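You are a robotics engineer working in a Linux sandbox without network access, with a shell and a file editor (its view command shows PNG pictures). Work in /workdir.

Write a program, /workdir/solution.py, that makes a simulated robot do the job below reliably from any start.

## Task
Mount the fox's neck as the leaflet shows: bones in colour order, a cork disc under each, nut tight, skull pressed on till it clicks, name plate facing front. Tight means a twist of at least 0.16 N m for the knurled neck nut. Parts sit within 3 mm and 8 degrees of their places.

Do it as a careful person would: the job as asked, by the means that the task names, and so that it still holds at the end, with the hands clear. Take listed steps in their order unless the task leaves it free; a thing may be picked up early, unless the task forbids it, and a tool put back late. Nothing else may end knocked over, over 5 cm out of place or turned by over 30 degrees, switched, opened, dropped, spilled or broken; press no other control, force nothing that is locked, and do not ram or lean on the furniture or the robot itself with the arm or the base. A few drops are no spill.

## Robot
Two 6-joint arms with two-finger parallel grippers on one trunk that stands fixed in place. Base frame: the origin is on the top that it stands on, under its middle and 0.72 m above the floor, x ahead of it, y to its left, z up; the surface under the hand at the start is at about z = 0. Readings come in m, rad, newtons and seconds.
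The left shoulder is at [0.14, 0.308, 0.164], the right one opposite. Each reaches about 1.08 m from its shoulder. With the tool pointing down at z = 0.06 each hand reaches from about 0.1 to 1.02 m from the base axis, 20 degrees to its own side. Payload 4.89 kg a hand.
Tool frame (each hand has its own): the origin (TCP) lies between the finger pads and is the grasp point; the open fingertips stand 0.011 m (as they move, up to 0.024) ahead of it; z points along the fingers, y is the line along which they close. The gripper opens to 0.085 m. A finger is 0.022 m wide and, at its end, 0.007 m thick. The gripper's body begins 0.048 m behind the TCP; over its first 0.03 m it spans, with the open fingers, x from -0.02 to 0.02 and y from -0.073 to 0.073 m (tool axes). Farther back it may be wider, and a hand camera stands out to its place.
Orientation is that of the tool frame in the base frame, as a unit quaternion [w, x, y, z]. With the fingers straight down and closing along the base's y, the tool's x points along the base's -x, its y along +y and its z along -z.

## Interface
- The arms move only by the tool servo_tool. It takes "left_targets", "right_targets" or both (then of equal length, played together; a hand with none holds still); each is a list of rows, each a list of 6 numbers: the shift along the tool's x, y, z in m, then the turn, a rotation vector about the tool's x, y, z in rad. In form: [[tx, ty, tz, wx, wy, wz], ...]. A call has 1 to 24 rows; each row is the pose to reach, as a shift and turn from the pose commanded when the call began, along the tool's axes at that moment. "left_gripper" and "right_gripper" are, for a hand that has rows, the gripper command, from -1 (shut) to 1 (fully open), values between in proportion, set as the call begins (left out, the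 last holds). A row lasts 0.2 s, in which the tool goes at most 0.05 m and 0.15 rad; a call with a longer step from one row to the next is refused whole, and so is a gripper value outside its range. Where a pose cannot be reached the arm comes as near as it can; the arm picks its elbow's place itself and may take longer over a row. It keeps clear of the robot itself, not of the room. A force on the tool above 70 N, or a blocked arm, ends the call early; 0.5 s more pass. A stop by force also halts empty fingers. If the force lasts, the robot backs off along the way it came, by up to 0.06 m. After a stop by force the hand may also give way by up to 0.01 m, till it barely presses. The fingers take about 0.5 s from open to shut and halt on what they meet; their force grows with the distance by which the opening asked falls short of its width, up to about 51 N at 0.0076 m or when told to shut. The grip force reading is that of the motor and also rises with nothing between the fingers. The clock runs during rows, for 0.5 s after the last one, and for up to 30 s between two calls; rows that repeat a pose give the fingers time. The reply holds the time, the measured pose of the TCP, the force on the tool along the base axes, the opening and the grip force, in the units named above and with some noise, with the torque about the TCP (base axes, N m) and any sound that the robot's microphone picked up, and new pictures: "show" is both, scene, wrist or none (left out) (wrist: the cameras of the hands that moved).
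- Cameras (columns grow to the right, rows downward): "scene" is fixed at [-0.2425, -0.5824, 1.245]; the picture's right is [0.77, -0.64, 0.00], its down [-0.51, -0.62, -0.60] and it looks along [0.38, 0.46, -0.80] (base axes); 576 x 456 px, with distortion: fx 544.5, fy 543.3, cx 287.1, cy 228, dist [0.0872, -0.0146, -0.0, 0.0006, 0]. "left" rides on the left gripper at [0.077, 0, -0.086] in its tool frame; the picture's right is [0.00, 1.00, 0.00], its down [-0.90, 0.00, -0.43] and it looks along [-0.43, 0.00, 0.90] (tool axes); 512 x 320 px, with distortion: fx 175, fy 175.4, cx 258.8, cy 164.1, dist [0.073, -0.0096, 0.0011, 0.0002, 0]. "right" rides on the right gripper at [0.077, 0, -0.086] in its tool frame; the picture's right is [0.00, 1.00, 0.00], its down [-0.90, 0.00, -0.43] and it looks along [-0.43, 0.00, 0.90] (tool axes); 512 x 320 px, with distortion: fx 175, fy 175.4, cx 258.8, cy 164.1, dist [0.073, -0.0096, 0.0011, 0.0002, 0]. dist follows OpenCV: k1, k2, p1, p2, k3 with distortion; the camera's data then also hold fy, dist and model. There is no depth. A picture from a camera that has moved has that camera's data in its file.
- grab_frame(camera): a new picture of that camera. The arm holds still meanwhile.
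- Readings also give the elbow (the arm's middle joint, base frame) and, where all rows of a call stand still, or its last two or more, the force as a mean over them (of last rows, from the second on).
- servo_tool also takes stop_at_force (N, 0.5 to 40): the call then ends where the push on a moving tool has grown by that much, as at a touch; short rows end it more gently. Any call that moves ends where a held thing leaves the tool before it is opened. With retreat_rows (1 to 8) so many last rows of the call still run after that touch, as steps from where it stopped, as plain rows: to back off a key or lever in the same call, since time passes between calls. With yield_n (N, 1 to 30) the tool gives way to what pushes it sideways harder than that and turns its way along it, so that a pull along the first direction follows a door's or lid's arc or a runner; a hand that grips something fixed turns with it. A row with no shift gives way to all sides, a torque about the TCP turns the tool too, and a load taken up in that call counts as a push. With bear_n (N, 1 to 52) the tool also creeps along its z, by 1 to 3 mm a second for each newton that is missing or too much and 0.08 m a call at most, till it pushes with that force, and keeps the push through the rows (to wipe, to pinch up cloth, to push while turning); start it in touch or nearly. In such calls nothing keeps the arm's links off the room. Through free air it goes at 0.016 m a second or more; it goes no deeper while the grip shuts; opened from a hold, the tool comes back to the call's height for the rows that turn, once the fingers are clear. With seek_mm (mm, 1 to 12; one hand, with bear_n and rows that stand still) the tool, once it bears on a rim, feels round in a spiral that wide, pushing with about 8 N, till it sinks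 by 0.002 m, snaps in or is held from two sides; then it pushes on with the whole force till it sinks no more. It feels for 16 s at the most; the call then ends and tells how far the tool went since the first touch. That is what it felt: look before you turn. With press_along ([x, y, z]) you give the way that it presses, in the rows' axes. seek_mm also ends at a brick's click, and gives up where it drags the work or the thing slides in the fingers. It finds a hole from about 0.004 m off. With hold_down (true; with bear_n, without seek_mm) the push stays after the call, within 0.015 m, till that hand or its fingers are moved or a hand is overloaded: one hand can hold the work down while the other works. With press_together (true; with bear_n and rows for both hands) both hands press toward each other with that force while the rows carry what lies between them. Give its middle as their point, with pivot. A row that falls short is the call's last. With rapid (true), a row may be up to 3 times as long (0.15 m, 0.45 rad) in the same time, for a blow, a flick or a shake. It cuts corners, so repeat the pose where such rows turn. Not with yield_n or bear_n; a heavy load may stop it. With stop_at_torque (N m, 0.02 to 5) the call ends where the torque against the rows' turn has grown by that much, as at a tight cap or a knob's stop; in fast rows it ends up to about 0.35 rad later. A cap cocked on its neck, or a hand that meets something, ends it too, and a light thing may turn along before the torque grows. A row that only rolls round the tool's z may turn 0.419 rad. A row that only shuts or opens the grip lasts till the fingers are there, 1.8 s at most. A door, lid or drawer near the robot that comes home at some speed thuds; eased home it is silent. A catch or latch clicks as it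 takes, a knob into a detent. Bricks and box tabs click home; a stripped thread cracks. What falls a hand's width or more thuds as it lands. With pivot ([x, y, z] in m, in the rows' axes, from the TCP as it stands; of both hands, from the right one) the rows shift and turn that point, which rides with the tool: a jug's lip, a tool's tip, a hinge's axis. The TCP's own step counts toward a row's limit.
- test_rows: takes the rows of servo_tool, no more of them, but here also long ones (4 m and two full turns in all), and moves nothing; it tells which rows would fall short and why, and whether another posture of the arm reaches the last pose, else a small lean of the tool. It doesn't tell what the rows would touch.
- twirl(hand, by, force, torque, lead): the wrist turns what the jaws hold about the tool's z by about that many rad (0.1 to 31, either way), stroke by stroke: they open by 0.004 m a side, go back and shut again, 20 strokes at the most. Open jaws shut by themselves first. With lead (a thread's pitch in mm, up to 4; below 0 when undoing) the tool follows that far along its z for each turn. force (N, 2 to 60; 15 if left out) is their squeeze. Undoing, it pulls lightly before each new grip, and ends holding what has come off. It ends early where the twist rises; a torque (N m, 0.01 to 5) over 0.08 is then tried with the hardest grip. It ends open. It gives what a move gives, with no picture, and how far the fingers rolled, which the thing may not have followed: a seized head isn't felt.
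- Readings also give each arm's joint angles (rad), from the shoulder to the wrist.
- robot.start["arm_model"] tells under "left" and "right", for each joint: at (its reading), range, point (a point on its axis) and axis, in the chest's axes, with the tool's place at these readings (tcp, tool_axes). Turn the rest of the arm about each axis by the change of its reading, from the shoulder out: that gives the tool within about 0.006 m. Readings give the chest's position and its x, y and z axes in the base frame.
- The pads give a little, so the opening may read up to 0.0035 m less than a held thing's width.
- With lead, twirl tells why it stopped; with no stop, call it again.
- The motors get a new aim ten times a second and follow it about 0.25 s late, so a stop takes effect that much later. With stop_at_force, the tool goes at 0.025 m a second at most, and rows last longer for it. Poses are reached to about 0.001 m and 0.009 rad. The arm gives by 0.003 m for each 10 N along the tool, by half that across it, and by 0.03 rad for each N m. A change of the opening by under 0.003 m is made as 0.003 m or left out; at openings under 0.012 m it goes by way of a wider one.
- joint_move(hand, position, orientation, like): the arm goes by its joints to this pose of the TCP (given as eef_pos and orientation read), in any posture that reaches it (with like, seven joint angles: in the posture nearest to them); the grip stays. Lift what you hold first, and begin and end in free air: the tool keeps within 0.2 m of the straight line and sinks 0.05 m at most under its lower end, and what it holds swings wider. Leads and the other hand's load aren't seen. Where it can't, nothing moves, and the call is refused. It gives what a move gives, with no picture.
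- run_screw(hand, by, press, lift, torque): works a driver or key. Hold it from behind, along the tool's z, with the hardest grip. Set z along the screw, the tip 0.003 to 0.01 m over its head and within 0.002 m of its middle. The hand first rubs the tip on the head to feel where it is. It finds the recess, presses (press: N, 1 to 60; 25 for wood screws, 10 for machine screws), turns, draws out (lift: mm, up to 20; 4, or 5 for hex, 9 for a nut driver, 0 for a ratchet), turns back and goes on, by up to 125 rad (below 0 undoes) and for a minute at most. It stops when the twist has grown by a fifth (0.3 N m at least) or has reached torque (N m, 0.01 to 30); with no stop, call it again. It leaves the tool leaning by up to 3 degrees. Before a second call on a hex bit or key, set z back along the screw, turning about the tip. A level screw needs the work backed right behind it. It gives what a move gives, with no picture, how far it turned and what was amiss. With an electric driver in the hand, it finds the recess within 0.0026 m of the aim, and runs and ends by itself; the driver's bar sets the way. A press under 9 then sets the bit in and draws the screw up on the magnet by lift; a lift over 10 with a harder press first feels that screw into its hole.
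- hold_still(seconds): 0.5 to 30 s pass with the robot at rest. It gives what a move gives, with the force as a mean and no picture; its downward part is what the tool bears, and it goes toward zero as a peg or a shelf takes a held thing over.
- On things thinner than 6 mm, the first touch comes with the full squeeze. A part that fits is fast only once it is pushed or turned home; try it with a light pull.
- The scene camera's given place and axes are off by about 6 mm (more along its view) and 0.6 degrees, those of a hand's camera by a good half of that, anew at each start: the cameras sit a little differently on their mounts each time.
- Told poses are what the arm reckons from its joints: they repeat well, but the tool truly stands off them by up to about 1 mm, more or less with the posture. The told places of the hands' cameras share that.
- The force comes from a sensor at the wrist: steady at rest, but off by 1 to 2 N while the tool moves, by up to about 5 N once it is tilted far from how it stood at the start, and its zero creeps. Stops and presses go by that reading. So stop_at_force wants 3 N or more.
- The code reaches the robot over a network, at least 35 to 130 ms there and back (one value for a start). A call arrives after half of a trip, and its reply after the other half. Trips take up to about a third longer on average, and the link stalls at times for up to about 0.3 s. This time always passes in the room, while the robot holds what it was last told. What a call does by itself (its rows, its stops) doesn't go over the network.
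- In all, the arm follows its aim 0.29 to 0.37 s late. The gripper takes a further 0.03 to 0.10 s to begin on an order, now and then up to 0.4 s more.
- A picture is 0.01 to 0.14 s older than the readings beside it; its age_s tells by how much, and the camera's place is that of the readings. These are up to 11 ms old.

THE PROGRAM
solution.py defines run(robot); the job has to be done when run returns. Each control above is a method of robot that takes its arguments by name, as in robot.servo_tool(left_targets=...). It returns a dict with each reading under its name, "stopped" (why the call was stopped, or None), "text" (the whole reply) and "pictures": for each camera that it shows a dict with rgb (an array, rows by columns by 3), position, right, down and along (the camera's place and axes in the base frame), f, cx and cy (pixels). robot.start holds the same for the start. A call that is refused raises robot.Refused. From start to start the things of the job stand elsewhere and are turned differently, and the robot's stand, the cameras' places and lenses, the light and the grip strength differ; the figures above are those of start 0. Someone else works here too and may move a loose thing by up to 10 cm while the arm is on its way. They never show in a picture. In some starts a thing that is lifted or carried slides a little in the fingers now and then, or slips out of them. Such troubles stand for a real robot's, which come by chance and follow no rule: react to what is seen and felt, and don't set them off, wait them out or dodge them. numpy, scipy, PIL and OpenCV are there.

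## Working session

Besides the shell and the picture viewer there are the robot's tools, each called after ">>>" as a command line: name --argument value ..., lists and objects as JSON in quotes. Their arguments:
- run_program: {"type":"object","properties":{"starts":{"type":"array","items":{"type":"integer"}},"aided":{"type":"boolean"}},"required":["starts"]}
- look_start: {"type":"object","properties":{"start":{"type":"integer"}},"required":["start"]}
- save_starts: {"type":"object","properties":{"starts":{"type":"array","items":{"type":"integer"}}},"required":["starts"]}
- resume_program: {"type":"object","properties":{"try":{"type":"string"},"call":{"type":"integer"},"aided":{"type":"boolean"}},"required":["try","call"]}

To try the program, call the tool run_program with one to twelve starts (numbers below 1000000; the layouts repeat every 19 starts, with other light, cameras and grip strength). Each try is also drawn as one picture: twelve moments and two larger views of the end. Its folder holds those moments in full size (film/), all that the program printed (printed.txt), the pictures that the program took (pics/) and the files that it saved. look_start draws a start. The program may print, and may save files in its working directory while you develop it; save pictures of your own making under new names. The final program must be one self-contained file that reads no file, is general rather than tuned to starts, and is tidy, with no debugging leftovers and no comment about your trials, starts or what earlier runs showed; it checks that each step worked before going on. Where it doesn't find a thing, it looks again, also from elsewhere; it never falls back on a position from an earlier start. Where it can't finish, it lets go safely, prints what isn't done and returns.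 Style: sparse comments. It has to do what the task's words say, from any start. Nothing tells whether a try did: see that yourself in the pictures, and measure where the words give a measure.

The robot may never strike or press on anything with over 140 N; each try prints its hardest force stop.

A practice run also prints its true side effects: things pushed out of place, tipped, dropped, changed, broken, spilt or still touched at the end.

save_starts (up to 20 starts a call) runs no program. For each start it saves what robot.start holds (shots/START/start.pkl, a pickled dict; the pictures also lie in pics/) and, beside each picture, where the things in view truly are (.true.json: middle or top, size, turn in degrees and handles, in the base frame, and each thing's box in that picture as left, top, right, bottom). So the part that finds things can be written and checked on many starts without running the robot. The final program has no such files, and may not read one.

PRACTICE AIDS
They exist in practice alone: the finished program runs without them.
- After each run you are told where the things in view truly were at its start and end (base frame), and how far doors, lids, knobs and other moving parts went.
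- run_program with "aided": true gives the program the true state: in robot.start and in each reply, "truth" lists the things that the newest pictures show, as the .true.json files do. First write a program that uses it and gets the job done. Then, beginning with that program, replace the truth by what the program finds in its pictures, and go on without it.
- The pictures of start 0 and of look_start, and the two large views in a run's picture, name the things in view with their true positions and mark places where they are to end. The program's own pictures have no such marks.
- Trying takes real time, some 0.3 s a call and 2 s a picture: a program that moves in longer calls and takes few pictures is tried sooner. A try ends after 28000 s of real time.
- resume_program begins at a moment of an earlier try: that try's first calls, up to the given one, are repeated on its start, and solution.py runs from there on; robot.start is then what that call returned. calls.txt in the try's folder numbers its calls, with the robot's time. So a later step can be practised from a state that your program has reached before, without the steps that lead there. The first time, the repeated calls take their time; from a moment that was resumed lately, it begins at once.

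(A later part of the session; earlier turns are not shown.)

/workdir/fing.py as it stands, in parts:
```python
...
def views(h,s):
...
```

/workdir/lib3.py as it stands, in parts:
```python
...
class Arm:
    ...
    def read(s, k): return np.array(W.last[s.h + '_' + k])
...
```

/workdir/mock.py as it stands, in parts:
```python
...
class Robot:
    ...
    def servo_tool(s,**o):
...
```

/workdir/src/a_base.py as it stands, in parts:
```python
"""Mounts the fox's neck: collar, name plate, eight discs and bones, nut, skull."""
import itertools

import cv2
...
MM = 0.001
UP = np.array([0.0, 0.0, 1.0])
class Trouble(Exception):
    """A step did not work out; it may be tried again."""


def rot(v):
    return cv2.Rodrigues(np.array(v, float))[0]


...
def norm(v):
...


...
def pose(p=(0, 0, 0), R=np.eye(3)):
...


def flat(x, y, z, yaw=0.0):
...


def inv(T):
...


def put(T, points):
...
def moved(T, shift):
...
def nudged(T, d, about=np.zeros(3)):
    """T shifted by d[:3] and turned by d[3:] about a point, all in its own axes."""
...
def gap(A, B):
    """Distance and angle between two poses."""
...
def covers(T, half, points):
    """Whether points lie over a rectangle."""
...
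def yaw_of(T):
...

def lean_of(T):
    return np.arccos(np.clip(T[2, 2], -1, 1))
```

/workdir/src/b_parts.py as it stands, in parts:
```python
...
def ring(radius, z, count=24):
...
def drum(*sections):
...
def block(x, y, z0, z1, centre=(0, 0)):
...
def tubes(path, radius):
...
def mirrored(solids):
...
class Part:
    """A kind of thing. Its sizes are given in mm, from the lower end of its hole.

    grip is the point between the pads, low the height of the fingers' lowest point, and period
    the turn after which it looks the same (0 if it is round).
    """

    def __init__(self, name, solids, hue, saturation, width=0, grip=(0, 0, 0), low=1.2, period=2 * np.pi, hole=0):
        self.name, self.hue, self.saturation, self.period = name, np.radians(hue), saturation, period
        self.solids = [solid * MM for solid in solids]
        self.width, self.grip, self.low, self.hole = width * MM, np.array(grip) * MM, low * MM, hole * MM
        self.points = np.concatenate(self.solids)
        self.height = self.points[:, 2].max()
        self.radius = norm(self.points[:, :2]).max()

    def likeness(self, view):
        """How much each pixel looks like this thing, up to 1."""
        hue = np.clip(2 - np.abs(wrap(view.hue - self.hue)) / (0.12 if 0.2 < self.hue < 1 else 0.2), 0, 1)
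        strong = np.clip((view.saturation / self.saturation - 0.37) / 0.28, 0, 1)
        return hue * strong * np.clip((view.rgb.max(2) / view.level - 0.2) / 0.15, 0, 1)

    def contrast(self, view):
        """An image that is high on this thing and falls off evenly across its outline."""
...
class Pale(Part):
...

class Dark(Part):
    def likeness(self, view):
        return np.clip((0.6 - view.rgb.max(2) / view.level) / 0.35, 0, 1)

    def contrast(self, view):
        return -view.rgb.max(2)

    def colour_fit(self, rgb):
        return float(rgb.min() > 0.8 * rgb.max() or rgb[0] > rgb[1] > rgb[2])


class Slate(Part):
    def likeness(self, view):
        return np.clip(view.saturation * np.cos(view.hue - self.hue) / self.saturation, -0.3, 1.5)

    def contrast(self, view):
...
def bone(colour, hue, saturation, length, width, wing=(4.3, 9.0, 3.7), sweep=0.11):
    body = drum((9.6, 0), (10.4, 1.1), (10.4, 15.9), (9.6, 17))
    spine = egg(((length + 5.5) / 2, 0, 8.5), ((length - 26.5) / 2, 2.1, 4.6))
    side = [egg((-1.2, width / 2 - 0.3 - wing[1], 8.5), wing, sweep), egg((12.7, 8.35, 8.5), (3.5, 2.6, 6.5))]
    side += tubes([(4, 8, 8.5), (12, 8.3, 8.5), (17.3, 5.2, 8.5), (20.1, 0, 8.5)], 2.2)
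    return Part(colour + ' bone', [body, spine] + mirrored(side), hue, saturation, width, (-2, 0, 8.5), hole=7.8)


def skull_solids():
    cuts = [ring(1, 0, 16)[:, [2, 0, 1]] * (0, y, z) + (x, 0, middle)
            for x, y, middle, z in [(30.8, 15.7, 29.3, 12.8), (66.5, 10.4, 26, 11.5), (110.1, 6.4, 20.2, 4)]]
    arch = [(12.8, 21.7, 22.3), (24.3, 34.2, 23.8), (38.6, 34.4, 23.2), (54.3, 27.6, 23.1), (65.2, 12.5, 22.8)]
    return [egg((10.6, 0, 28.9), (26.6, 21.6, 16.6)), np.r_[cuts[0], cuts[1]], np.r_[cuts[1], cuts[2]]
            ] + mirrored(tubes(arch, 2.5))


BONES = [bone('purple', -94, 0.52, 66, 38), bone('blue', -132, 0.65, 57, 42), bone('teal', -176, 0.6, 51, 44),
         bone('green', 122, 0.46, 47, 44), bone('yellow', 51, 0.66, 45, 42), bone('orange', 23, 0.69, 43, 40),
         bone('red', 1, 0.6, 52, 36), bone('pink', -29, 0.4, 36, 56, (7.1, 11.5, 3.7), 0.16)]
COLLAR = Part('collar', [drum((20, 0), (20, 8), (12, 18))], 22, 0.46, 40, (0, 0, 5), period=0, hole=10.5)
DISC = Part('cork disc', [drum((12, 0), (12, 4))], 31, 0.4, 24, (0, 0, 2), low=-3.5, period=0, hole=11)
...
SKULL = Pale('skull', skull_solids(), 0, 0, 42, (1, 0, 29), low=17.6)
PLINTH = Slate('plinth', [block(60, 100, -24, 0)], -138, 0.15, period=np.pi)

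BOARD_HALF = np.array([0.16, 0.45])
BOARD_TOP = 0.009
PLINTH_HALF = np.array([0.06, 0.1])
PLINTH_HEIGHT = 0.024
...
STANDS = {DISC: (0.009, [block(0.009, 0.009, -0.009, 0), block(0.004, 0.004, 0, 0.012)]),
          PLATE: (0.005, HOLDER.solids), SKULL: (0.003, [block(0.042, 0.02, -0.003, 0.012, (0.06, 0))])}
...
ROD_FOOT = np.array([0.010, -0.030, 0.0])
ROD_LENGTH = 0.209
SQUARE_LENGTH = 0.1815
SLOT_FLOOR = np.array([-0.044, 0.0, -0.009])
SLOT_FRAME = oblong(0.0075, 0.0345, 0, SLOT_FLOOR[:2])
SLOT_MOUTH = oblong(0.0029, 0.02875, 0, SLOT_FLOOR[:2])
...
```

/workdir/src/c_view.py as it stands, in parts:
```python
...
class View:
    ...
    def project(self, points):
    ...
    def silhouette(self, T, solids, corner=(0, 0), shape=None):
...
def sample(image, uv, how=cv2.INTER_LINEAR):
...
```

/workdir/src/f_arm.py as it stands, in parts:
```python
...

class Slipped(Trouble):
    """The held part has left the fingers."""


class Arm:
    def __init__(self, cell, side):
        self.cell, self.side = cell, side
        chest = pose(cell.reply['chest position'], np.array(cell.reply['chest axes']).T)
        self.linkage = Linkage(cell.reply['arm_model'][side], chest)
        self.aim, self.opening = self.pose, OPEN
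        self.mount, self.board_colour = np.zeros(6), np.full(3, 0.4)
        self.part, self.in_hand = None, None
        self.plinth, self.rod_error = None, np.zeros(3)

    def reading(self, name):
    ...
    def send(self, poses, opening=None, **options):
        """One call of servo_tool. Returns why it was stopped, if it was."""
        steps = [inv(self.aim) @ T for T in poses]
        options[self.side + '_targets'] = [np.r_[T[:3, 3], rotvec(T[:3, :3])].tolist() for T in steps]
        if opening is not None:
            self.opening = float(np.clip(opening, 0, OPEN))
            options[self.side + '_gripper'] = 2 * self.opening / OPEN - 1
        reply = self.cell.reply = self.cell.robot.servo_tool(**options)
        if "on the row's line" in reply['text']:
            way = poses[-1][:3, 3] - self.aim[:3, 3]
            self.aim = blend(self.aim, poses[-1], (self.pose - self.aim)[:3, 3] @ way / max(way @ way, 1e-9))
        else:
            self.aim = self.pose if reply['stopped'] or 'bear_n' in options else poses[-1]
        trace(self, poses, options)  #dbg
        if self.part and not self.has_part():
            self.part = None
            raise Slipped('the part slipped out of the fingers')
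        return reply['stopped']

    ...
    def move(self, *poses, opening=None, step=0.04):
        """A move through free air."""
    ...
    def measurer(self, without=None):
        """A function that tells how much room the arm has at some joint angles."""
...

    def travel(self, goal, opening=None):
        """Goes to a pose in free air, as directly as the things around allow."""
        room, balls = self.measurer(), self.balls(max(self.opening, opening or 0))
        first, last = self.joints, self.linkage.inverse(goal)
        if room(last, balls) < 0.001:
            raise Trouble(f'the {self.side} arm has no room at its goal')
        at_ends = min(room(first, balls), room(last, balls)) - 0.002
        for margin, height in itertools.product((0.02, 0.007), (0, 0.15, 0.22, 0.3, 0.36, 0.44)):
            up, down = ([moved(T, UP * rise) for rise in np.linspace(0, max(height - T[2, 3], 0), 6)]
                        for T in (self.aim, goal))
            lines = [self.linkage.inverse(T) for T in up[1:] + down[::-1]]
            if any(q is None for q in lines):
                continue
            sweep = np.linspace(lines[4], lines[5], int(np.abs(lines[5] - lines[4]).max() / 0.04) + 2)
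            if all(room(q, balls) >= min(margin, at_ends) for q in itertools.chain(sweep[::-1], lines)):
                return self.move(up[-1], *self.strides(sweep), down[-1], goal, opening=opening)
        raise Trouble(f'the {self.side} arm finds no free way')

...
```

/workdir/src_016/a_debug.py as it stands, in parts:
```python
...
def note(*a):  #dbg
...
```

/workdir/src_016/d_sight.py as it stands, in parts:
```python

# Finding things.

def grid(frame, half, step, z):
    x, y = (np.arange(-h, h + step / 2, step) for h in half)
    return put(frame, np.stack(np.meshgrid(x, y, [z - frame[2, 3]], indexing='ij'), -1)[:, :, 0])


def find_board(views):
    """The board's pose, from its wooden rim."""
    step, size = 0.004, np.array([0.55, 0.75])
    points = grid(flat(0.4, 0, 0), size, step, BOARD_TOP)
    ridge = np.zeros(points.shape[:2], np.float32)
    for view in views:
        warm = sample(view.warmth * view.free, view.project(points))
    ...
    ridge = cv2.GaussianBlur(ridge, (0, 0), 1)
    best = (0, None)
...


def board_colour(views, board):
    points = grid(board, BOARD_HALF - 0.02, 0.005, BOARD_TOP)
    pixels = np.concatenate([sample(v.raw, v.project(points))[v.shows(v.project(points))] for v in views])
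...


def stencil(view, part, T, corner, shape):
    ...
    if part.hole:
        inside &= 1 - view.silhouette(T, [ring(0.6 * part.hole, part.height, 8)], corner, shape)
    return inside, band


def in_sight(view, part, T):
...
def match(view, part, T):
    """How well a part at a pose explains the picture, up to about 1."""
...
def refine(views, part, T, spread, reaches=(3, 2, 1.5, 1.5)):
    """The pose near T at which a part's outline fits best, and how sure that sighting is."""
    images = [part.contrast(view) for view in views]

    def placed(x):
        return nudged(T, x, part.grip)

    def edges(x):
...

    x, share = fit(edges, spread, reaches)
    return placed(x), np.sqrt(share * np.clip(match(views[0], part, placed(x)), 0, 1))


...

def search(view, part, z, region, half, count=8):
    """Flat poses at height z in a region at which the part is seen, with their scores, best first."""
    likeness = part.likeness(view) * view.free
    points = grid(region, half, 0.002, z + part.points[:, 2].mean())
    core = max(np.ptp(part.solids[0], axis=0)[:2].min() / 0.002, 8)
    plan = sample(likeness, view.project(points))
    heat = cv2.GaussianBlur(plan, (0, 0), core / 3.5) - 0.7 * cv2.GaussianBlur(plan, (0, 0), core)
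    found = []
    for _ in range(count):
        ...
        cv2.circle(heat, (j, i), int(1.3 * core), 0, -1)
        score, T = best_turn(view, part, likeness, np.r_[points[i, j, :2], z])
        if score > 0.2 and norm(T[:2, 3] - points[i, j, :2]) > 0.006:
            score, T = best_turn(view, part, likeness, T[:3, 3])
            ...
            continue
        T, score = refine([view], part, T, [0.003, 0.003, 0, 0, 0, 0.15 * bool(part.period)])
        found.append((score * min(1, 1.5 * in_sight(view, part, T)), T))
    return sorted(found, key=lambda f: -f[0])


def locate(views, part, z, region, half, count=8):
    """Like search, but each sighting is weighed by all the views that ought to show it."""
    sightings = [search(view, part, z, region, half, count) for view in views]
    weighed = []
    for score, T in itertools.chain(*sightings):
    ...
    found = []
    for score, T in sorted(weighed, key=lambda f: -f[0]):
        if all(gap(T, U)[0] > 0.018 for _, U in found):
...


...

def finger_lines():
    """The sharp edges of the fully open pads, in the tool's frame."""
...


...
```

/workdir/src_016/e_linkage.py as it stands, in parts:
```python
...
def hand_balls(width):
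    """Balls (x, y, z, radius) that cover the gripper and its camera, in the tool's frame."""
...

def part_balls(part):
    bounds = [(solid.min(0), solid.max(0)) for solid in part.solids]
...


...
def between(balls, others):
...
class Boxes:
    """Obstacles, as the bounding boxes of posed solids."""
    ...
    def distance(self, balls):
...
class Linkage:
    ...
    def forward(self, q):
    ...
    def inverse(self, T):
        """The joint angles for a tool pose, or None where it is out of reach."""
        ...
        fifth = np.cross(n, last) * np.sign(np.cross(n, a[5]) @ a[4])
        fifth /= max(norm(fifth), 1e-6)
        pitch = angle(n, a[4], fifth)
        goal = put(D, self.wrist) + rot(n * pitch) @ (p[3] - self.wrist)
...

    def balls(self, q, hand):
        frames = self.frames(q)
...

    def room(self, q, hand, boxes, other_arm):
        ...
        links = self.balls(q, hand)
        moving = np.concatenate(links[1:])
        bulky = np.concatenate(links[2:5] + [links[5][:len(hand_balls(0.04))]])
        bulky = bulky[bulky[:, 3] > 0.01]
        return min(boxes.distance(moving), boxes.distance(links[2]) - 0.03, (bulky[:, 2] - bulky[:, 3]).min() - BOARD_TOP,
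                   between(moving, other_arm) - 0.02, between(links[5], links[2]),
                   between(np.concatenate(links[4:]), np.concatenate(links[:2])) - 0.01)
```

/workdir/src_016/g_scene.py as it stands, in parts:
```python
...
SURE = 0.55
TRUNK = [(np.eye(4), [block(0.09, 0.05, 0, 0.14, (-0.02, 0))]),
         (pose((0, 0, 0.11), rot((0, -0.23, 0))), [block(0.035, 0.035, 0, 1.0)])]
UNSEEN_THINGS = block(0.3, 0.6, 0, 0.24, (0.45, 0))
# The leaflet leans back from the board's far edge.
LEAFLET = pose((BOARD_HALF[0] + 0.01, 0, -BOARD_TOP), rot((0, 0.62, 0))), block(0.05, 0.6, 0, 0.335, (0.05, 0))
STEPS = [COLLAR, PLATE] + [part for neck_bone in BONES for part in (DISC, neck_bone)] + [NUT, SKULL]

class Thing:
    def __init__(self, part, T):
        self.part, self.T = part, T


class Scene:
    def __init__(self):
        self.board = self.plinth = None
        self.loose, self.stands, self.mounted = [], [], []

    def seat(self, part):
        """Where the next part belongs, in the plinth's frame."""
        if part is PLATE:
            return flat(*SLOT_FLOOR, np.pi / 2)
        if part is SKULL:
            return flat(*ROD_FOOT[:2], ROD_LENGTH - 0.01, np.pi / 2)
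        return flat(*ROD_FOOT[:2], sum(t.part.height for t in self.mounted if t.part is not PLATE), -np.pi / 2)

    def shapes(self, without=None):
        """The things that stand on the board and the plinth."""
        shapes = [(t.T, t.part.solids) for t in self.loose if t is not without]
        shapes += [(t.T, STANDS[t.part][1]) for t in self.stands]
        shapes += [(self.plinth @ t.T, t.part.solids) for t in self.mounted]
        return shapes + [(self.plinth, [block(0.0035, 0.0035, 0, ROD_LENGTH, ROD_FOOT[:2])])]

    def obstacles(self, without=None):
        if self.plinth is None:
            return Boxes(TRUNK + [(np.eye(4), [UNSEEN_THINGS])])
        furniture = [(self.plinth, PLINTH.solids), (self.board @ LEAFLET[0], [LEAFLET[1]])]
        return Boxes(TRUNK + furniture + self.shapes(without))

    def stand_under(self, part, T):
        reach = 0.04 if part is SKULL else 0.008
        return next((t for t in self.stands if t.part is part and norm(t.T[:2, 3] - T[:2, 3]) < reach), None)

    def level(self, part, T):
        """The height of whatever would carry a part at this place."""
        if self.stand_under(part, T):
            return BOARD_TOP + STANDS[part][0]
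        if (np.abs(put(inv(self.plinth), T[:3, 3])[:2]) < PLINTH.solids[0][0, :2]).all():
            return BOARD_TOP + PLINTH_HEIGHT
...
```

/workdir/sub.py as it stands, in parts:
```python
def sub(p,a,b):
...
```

View /workdir/v/a.png

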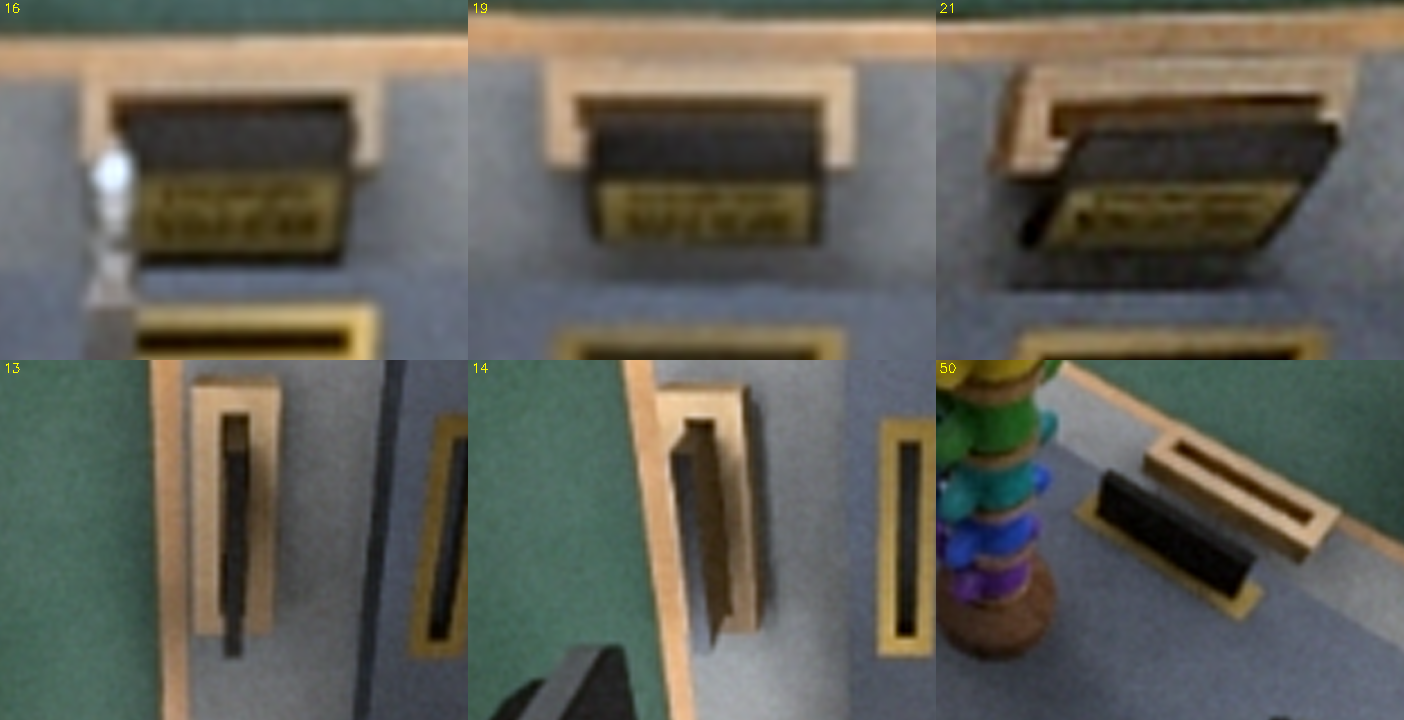

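```bash
cd /workdir && cat > e.py <<'E'
from sub import sub
sub('a_base.py','import itertools\n','import copy\nimport itertools\n')
sub('a_base.py','''    """A step did not work out; it may be tried again."""
''','''    """A step did not work out; it may be tried again."""


class Missed(Trouble):
    """The plinth may not be where it was measured."""
''')
sub('a_base.py','''def lean_of(T):''','''def level_frame(T, point):
    """The level frame at a point of a posed thing."""
    return flat(*put(T, point), yaw_of(T))


def lean_of(T):''')
sub('b_parts.py','''    the turn after which it looks the same (0 if it is round).
    """

    def __init__(self, name, solids, hue, saturation, width=0, grip=(0, 0, 0), low=1.2, period=2 * np.pi, hole=0):
        self.name, self.hue, self.saturation, self.period = name, np.radians(hue), saturation, period
        self.solids = [solid * MM for solid in solids]
        self.width, self.grip, self.low, self.hole = width * MM, np.array(grip) * MM, low * MM, hole * MM
        self.points = np.concatenate(self.solids)
        self.height = self.points[:, 2].max()
        self.radius = norm(self.points[:, :2]).max()
''','''    the turn after which it looks the same (0 if it is round). Once dropped, it may rest with any
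    of downs pointing down; its first few solids, the core, are then pinched across one of axes.
    """

    def __init__(self, name, solids, hue, saturation, width=0, grip=(0, 0, 0), low=1.2, period=2 * np.pi, hole=0,
                 downs=(), core=1, axes=(2,)):
        self.name, self.hue, self.saturation, self.period = name, np.radians(hue), saturation, period
        self.width, self.grip, self.low, self.hole = width * MM, np.array(grip) * MM, low * MM, hole * MM
        self.set_solids([solid * MM for solid in solids])
        self.core, self.axes = np.concatenate(self.solids[:core]), axes
        self.rests = [np.eye(4)] + [self.resting(rot((0, np.arctan2(np.hypot(x, y), -z), 0)) @ rot((0, 0, -np.arctan2(y, x))))
                                    for x, y, z in downs]

    def set_solids(self, solids):
        self.solids, self.points = solids, np.concatenate(solids)
        self.height = self.points[:, 2].max()
        self.radius = norm(self.points[:, :2]).max()

    def resting(self, R):
        """Its pose when it is turned by R and rests on the ground, over the origin."""
        return pose(-np.r_[(R @ self.grip)[:2], (self.points @ R[2]).min()], R)

    def lying(self, rest):
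        """This kind of thing in a resting pose, as a kind of its own."""
        other = copy.copy(self)
        other.set_solids([put(rest, solid) for solid in self.solids])
        other.grip = put(rest, self.grip)
        if abs(rest[2, 2]) < 0.99:
            other.period, other.hole = 2 * np.pi, 0
        return other
''')
sub('b_parts.py','''class Dark(Part):
    def likeness(self, view):
        return np.clip((0.6 - view.rgb.max(2) / view.level) / 0.35, 0, 1)

    def contrast(self, view):
        return -view.rgb.max(2)

    def colour_fit(self, rgb):
        return float(rgb.min() > 0.8 * rgb.max() or rgb[0] > rgb[1] > rgb[2])
''','''class Dark(Part):
    """Black, with a label in the given colour."""

    def label(self, view):
        return Part.likeness(self, view)

    def likeness(self, view):
        return np.maximum(np.clip((0.6 - view.rgb.max(2) / view.level) / 0.35, 0, 1), self.label(view))

    def contrast(self, view):
        return -view.rgb[..., 2] - 0.5 * view.rgb[..., 0]

    def colour_fit(self, rgb):
        return float(rgb.min() > 0.7 * rgb.max() or rgb[0] > rgb[1] > rgb[2])
''')
sub('b_parts.py','''hue, saturation, width, (-2, 0, 8.5), hole=7.8)''','''hue, saturation, width, (-2, 0, 8.5), hole=7.8,
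                downs=[(-0.87, 0.5, 0)], core=None, axes=(0,))''')
sub('b_parts.py',"bone('purple', -94, 0.52,","bone('purple', -95, 0.5,")
sub('b_parts.py',"bone('pink', -29, 0.4,","bone('pink', -32, 0.38,")
s=open('src/b_parts.py').read()
a=s.index("COLLAR = Part("); b=s.index("PLINTH = Slate")
s=s[:a]+'''COLLAR = Part('collar', [drum((20, 0), (20, 8), (12, 18))], 22, 0.44, 40, (0, 0, 5), period=0, hole=10.5,
              downs=[(0, 0, 1), (1, 0, 0), (10, 0, 8)])
DISC = Part('cork disc', [drum((12, 0), (12, 4))], 32, 0.39, 24, (0, 0, 2), low=-3.5, period=0, hole=11, downs=[(1, 0, 0)])
NUT = Part('nut', [drum((13, 5), (13, 13)), drum((6, 0), (6, 5))], 41, 0.57, 26, (0, 0, 9), low=2.4, period=0, hole=6,
           downs=[(0, 0, 1), (1, 0, 0), (5, 0, -7)])
PLATE = Dark('name plate', [block(28, 2.5, 0, 29)], 47, 0.55, 5, (12, 0, 22), low=15.6, period=np.pi,
             downs=[(0, -1, 0)], axes=(2, 1, 0))
PLATE_TOP = Dark('name plate', [block(28, 2.5, 9, 29)], 47, 0.55, period=np.pi)
LABEL = np.array([(x, 2.5, z) for x in (-25, 25) for z in (12, 27)]) * MM
HOLDER = Part('holder', [block(35.5, 10.7, -5, 8.2, (0.8, -0.3))], 31, 0.4)
SKULL = Pale('skull', skull_solids(), 0, 0, 42, (1, 0, 29), low=17.6,
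             downs=[(1, 5, 9), (1, -5, 9), (1, 5, -8), (1, -5, -8)], axes=(0,))
'''+s[b:]
s=s.replace('''np.r_[cuts[1], cuts[2]]
            ] + mirrored(tubes(arch, 2.5))''','''np.r_[cuts[1], cuts[2]],
            drum((6, 0), (6, 14))] + mirrored(tubes(arch, 2.5))''')
open('src/b_parts.py','w').write(s)

sub('d_sight.py','[ring(0.6 * part.hole, part.height, 8)]','[ring(0.6 * part.hole, part.height * (T[2, 2] > 0), 8)]')
sub('d_sight.py','''    """The pose near T at which a part's outline fits best, and how sure that sighting is."""
    images = [part.contrast(view) for view in views]

    def placed(x):
        return nudged(T, x, part.grip)
''','''    """The pose near T at which a part's outline fits best, and how sure that sighting is."""
    images, frame = [part.contrast(view) for view in views], level_frame(T, part.grip)

    def placed(x):
        return nudged(frame, x) @ inv(frame) @ T
''')
sub('d_sight.py','''np.sqrt(share * np.clip(match(views[0], part, placed(x)), 0, 1))
''','''np.sqrt(share * np.clip(np.mean([match(view, part, placed(x)) for view in views]), 0, 1))


def slide(views, part, T, reaches=(3, 2, 1.5, 1.5)):
    """Like refine, for a part that keeps its height and lean."""
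    return refine(views, part, T, [0.003, 0.003, 0, 0, 0, 0.12 * (part.period or abs(T[2, 2]) < 0.99) ** 0], reaches)
'''.replace("0.12 * (part.period or abs(T[2, 2]) < 0.99) ** 0","0.12 if part.period or abs(T[2, 2]) < 0.99 else 0"))
sub('d_sight.py','''def search(view, part, z, region, half, count=8):
    """Flat poses at height z in a region at which the part is seen, with their scores, best first."""
    likeness = part.likeness(view) * view.free
    points = grid(region, half, 0.002, z + part.points[:, 2].mean())
    core = max(np.ptp(part.solids[0], axis=0)[:2].min() / 0.002, 8)
    plan = sample(likeness, view.project(points))
    heat = cv2.GaussianBlur(plan, (0, 0), core / 3.5) - 0.7 * cv2.GaussianBlur(plan, (0, 0), core)
''','''def search(view, part, places, allowed, count):
    """Flat poses on a grid of places at which the part is seen, with their scores."""
    likeness = part.likeness(view) * view.free
    core = max(np.ptp(part.solids[0], axis=0)[:2].min() / SEARCH_STEP, 8)
    plan = sample(likeness, view.project(places + UP * part.points[:, 2].mean()))
    heat = (cv2.GaussianBlur(plan, (0, 0), core / 3.5) - 0.7 * cv2.GaussianBlur(plan, (0, 0), core)) * allowed
''')
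sub('d_sight.py','np.r_[points[i, j, :2], z])\n        if score > 0.2 and norm(T[:2, 3] - points[i, j, :2]) > 0.006:','places[i, j])\n        if score > 0.2 and norm(T[:3, 3] - places[i, j]) > 0.006:')
sub('d_sight.py','''        T, score = refine([view], part, T, [0.003, 0.003, 0, 0, 0, 0.15 * bool(part.period)])
        found.append((score * min(1, 1.5 * in_sight(view, part, T)), T))
    return sorted(found, key=lambda f: -f[0])
''','''        T, score = slide([view], part, T)
        found.append((score * min(1, 1.5 * in_sight(view, part, T)), T))
    return found


def best_first(found):
    return sorted(found, key=lambda f: -f[0])
''')
sub('d_sight.py','''def locate(views, part, z, region, half, count=8):
    """Like search, but each sighting is weighed by all the views that ought to show it."""
    sightings = [search(view, part, z, region, half, count) for view in views]
''','''def locate(views, part, places, count, allowed=True):
    """Like search, best first, and each sighting is weighed by all the views that ought to show it."""
    sightings = [search(view, part, places, allowed, count) for view in views]
''')
sub('d_sight.py','for score, T in sorted(weighed, key=lambda f: -f[0]):','for score, T in best_first(weighed):')
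sub('d_sight.py','''# Finding things.

def grid(frame, half, step, z):''','''# Finding things.

SEARCH_STEP = 0.002


def grid(frame, half, z, step=SEARCH_STEP):''')
sub('d_sight.py','grid(flat(0.4, 0, 0), size, step, BOARD_TOP)','grid(flat(0.4, 0, 0), size, BOARD_TOP, step)')
sub('d_sight.py','grid(board, BOARD_HALF - 0.02, 0.005, BOARD_TOP)','grid(board, BOARD_HALF - 0.02, BOARD_TOP, 0.005)')
sub('d_sight.py','''def finger_lines():''','''def label_seen(views, T):
    """How clearly the name plate at a pose shows its label: from -1 to 1, and 0 if it faces away."""
    total, area = 0.0, 30.0
    for view in views:
        if put(inv(T), view.T[:3, 3])[1] > 0.02:
            mask = view.silhouette(T, [LABEL]) & view.free > 0
            total, area = total + (2 * PLATE.label(view)[mask] - 1).sum(), area + mask.sum()
    return total / area


def plate_way_round(views, T, likely):
    """Of the poses that give the plate the same outline, the one that fits its label and a likely pose."""
    middle = UP * PLATE.height / 2
    twins = [T @ pose(middle, np.diag(signs)) @ pose(-middle) for signs in ((1, 1, 1), (-1, -1, 1), (1, -1, -1), (-1, 1, -1))]
    note('label', np.array([100 * label_seen(views, U) for U in twins]))  #dbg
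    return max(twins, key=lambda U: label_seen(views, U) - 0.05 * gap(U, likely)[1])


def finger_lines():''')

sub('e_linkage.py','''        fifth /= max(norm(fifth), 1e-6)
''','''        if norm(fifth) < 0.3:
            return None
        fifth /= norm(fifth)
''')
sub('e_linkage.py','''        moving = np.concatenate(links[1:])
        bulky = np.concatenate(links[2:5] + [links[5][:len(hand_balls(0.04))]])
        bulky = bulky[bulky[:, 3] > 0.01]
        return min(boxes.distance(moving), boxes.distance(links[2]) - 0.03, (bulky[:, 2] - bulky[:, 3]).min() - BOARD_TOP,
                   between(moving, other_arm) - 0.02, between(links[5], links[2]),
                   between(np.concatenate(links[4:]), np.concatenate(links[:2])) - 0.01)
''','''        moving, wrist = np.concatenate(links[1:]), np.concatenate(links[3:5])
        lowest = moving[:, 2] - moving[:, 3]
        bulky = (moving[:, 3] > 0.01) & (np.arange(len(moving)) < len(moving) - len(hand) + HAND_BALLS)
        return min(boxes.distance(moving), boxes.distance(links[2]) - 0.03, boxes.distance(wrist) - 0.018,
                   lowest[bulky].min() - BOARD_TOP, lowest.min() + 0.008, between(moving, other_arm) - 0.02,
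                   between(links[5], links[2]), between(np.concatenate(links[4:]), np.concatenate(links[:2])) - 0.01)
''')
sub('e_linkage.py','''def part_balls(part):''','''HAND_BALLS = len(hand_balls(0.04))


def part_balls(part):''')

sub('f_arm.py','''class Slipped(Trouble):
    """The held part has left the fingers."""


''','')
sub('f_arm.py','''        self.part, self.in_hand = None, None
        self.plinth, self.rod_error = None, np.zeros(3)
''','''        self.part = self.in_hand = self.plinth = None
''')
sub('f_arm.py','''        reply = self.cell.reply = self.cell.robot.servo_tool(**options)
''','''        reply = self.cell.reply = self.cell.robot.servo_tool(**options)
        self.cell.clicked |= 'snap' in reply['text']
''')
sub('f_arm.py','''            self.part = None
            raise Slipped('the part slipped out of the fingers')
''','''            part, self.part = self.part, None
            self.cell.scene.note_slip(part, self.part_pose)
            raise Trouble('it slipped out of the fingers')
''')
s=open('src/f_arm.py').read()
a=s.index("    def travel(self")
s=s[:a]+'''    def route(self, goal, opening=None):
        """Poses that lead to a goal as directly as the things around allow, or None."""
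        room, balls = self.measurer(), self.balls(max(self.opening, opening or 0))
        first, last = self.joints, self.linkage.inverse(goal)
        if room(last, balls) < 0.001:
            return None
        at_ends = min(room(first, balls), room(last, balls)) - 0.002
        plain = itertools.product([np.zeros(6)], (0.02, 0.007), (0, 0.15, 0.22, 0.3, 0.36, 0.44))
        bowed = itertools.product(np.random.default_rng(0).normal(0, 0.35, (25, 6)), [0.007], (0.15, 0.34))
        for bow, margin, height in itertools.chain(plain, bowed):
            up, down = ([moved(T, UP * rise) for rise in np.linspace(0, max(height - T[2, 3], 0), 6)]
                        for T in (self.aim, goal))
            lines = [self.linkage.inverse(T) for T in up[1:] + down[::-1]]
            if any(q is None for q in lines):
                continue
            shares = np.linspace(0, 1, int((np.abs(lines[5] - lines[4]) + 3 * np.abs(bow)).max() / 0.04) + 2)[:, None]
            sweep = lines[4] + shares * (lines[5] - lines[4]) + np.sin(np.pi * shares) * bow
            if (all(room(q, balls) >= min(margin, at_ends) for q in itertools.chain(sweep[::-1], lines))
                    and all(self.linkage.keeps_posture(q) for q in sweep)):
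                return [up[-1], *self.strides(sweep), down[-1], goal]
        return None

    def try_travel(self, goal, opening=None):
        route = self.route(goal, opening)
        if route:
            self.move(*route, opening=opening)
        return bool(route)

    def travel(self, goal, opening=None):
        if not self.try_travel(goal, opening):
            raise Trouble(f'the {self.side} arm finds no free way')

    def strides(self, sweep):
        """Tool poses along a sweep of the joints, each about one row from the last."""
        poses = [self.linkage.forward(q) for q in sweep]
        costs = [max(d / 0.039, t / 0.12) for d, t in (gap(A, B) for A, B in zip(poses, poses[1:]))]
        ends = np.r_[0, np.cumsum(costs)]
        at = np.linspace(0, ends[-1], int(ends[-1] * 1.05) + 2)[1:-1]
        return [self.linkage.forward(q) for q in np.array([np.interp(at, ends, angles) for angles in sweep.T]).T]
'''
open('src/f_arm.py','w').write(s)
sub('e_linkage.py','''    def balls(self, q, hand):''','''    def keeps_posture(self, q):
        again = self.inverse(self.forward(q))
        return again is not None and np.abs(again - q).max() < 0.05

    def balls(self, q, hand):''')
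E
python3 e.py && python3 - <<'E'
s=open('/workdir/src/g_scene.py').read()
a=s.index("class Thing:")
s=s[:a]+'''class Thing:
    """A part at a pose; until it is known, it has to be looked at from all sides."""

    def __init__(self, part, T, known=True):
        self.part, self.T, self.known = part, T, known

    @property
    def upright(self):
        return lean_of(self.T) < (0.2 if self.part is SKULL else 0.05)


class Scene:
    def __init__(self):
        self.board = self.plinth = None
        self.loose, self.stands, self.mounted = [], [], []

    def seat(self, part):
        """Where the next part belongs, in the plinth's frame."""
        if part is PLATE:
            return flat(*SLOT_FLOOR, np.pi / 2)
        if part is SKULL:
            return flat(*ROD_FOOT[:2], ROD_LENGTH - SOCKET_DEPTH, np.pi / 2)
        return flat(*ROD_FOOT[:2], sum(t.part.height for t in self.mounted if t.part is not PLATE), -np.pi / 2)

    def mount(self, part):
        self.mounted.append(Thing(part, self.seat(part)))

    def from_rod(self, T):
        return norm((T[:3, 3] - put(self.plinth, ROD_FOOT))[:2])

    def note_slip(self, part, T):
        """A part that slipped right over its place may have fallen into it."""
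        if norm((T - self.plinth @ self.seat(part))[:2, 3]) < 0.015:
            self.mount(part)

    def shapes(self, without=None):
        """The things that stand on the board and the plinth, other than the stands."""
        shapes = [(t.T, t.part.solids) for t in self.loose if t is not without]
        shapes += [(self.plinth @ t.T, t.part.solids) for t in self.mounted]
        return shapes + [(self.plinth, [block(0.0035, 0.0035, 0, ROD_LENGTH, ROD_FOOT[:2])])]

    def obstacles(self, without=None):
        if self.plinth is None:
            return Boxes(TRUNK + [(np.eye(4), [UNSEEN_THINGS])])
        # The plinth is taken a little low, so that the fingers may work on its top.
        furniture = [(moved(self.plinth, -UP * 0.003), PLINTH.solids), (self.board @ LEAFLET[0], [LEAFLET[1]])]
        return Boxes(TRUNK + furniture + [(t.T, STANDS[t.part][1]) for t in self.stands] + self.shapes(without))

    def stand_under(self, part, T):
        reach = 0.04 if part is SKULL else 0.008
        return next((t for t in self.stands if t.part is part and lean_of(T) < 0.2
                     and norm((t.T - T)[:2, 3]) < reach and abs(t.T[2, 3] - T[2, 3]) < 0.003), None)

    def floor(self, points):
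        return np.select([covers(self.plinth, PLINTH_HALF, points), covers(self.board, BOARD_HALF, points)],
                         [BOARD_TOP + PLINTH_HEIGHT, BOARD_TOP])

    def missing(self, part):
        return STEPS.count(part) - sum(t.part is part for t in self.loose + self.mounted)

    def taken(self, part, T):
        """Whether another thing is known to be where a part was sighted."""
        return (Boxes(self.shapes()[:-1] + TRUNK).distance(np.array([[*put(T, part.core.mean(0)), 0]])) < 0.001
                or any(t.part is part and norm((t.T - T)[:2, 3]) < 0.018 for t in self.loose))

    def add(self, part, T, known):
        if self.missing(part) and not self.taken(part, T):
            note('found', part.name, T[:3, 3] * 1e3, 'yaw %.0f lean %.0f' % (np.degrees(yaw_of(T)), np.degrees(lean_of(T))), known)  #dbg
            self.loose.append(Thing(part, T, known))
            return True
        return False

    def find_stands(self, views):
        """Finds the things that wait on stands, and so the stands."""
        for part in (SKULL, PLATE, DISC):
            if any(t.part is part for t in self.stands + self.loose + self.mounted):
                continue
            places = grid(self.board, BOARD_HALF, BOARD_TOP + STANDS[part][0])
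            found = locate(views, PLATE_TOP if part is PLATE else part, places, 30 if part is DISC else 16)
            if part is PLATE:
                found = best_first((score + max(match(view, HOLDER, T) for view in views) - 0.15,
                                    T @ flat(0, 0, 0, np.pi * (T[:3, 0] @ self.plinth[:3, 1] < 0))) for score, T in found)
            note('stand', part.name, [round(float(f[0]), 2) for f in found[:10]])  #dbg
            for score, T in found:
                if score > SURE and self.add(part, T, True):
                    self.stands.append(Thing(part, T))

    def sightings(self, views, part, rests, region, half):
        """Poses in a region at which a part is seen to rest on something, with their scores, best first."""
        found, count = [], 3 if max(half) < 0.1 else 6 if part.period else 24
        for z in (BOARD_TOP + PLINTH_HEIGHT, BOARD_TOP, 0):
            places = grid(region, half, z)
            allowed = np.abs(self.floor(places) - z) < MM
            for rest in rests if allowed.any() else []:
                found += [(score, T @ rest) for score, T in locate(views, part.lying(rest), places, count, allowed)]
        if part in STANDS:
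            places = grid(region, half, BOARD_TOP + STANDS[part][0])
            found += [(score + 0.05, T) for score, T in locate(views, PLATE_TOP if part is PLATE else part, places, count)
                      if self.stand_under(part, T)]
        if part in BONES:
            places = grid(self.plinth @ pose(ROD_FOOT), (0.03, 0.03), self.plinth[2, 3] + SQUARE_LENGTH)
            found += [(score, T) for score, T in locate(views, part, places, 1) if self.from_rod(T) < 0.005]
        return best_first(f for f in found if not self.taken(part, f[1]))

    def recheck(self, views, reach=np.inf):
        """Measures the loose things near the cameras anew, and notes those that have changed."""
        for thing in [t for t in self.loose if not (t.part is PLATE and t.upright)]:
            fits = [slide([v], thing.part, thing.T, (5, 3, 2, 1.5)) for v in views
                    if norm((v.T - thing.T)[:2, 3]) < reach and in_sight(v, thing.part, thing.T) > 0.85]
            if not fits:
                continue
            T, score = max(fits, key=lambda f: f[1])
            if score < 0.5: note('doubt', thing.part.name, thing.T[:3, 3] * 1e3, '%.2f' % score)  #dbg
            if score < 0.2:
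                self.loose.remove(thing)
            elif score < (SURE - 0.05 if thing.upright else 0.3):
                thing.known = False
            else:
                thing.T = T

    def find_missing(self, views, known=False):
        """Adds the missing parts that the views clearly show."""
        for part in dict.fromkeys(STEPS):
            if self.missing(part) and part is not PLATE:
                for score, T in self.sightings(views, part, part.rests[:1], self.board, SEARCHED):
                    if score > SURE + 0.05:
                        self.add(part, T, known)

    def leads(self, views, part):
        """Poses at which a part may be lying any way up, the likeliest first."""
        stands = Boxes([(t.T, STANDS[t.part][1]) for t in self.stands] + [(self.plinth, [SLOT_FRAME])])
        found = self.sightings(views, part, part.rests[:2], self.board, SEARCHED)
        found = best_first((score - 0.15 * (stands.distance(np.array([[*put(T, part.core.mean(0)), 0]])) < 0.004), T)
                           for score, T in found if score > 0.25)
        note('leads', [(round(float(s), 2), T[:3, 3] * 1e3) for s, T in found[:5]])  #dbg
        return [T for _, T in found]

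    def identify(self, views, part, likely):
        """The pose of a part that lies any way up near a likely pose, or None if it is not there."""
        region = flat(*put(likely, part.core.mean(0)))
        guesses = [T for _, T in self.sightings(views, part, part.rests, region, (0.05, 0.05))[:8]]
        shapes = [PLATE_TOP if part is PLATE and self.stand_under(part, T) else part for T in guesses]
        fits = [slide(views, shape, T, (5, 3, 2, 1.5))[::-1] for shape, T in zip(shapes, guesses)]
        if not any(score > 0.75 for score, _ in fits):
            askew = [refine(views, part, T, [0.006] * 3 + [0.3] * 3, (9, 7, 5, 4, 3, 2, 1.5)) for T in guesses]
            fits += [(score - 0.06, T) for T, score in askew
                     if put(T, part.points)[:, 2].min() > self.floor(put(T, part.points)).min() - 0.003]
        note('identify', part.name, [(round(float(s), 2), int(np.degrees(lean_of(T)))) for s, T in fits])  #dbg
        score, T = best_first(fits + [(0, None)])[0]
        if score < 0.42:
            return None
        return plate_way_round(views, T, likely) if part is PLATE else T
'''
s=s.replace("UNSEEN_THINGS =","SEARCHED = BOARD_HALF + 0.1\nUNSEEN_THINGS =")
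open('/workdir/src/g_scene.py','w').write(s)
E
python3 - <<'E'
import sys; sys.path.insert(0,'/workdir')
from sub import sub
sub('b_parts.py','SQUARE_LENGTH = 0.1815\n','SQUARE_LENGTH = 0.1815\nSOCKET_DEPTH = 0.011\n')
E
```

```text
(no output)
```

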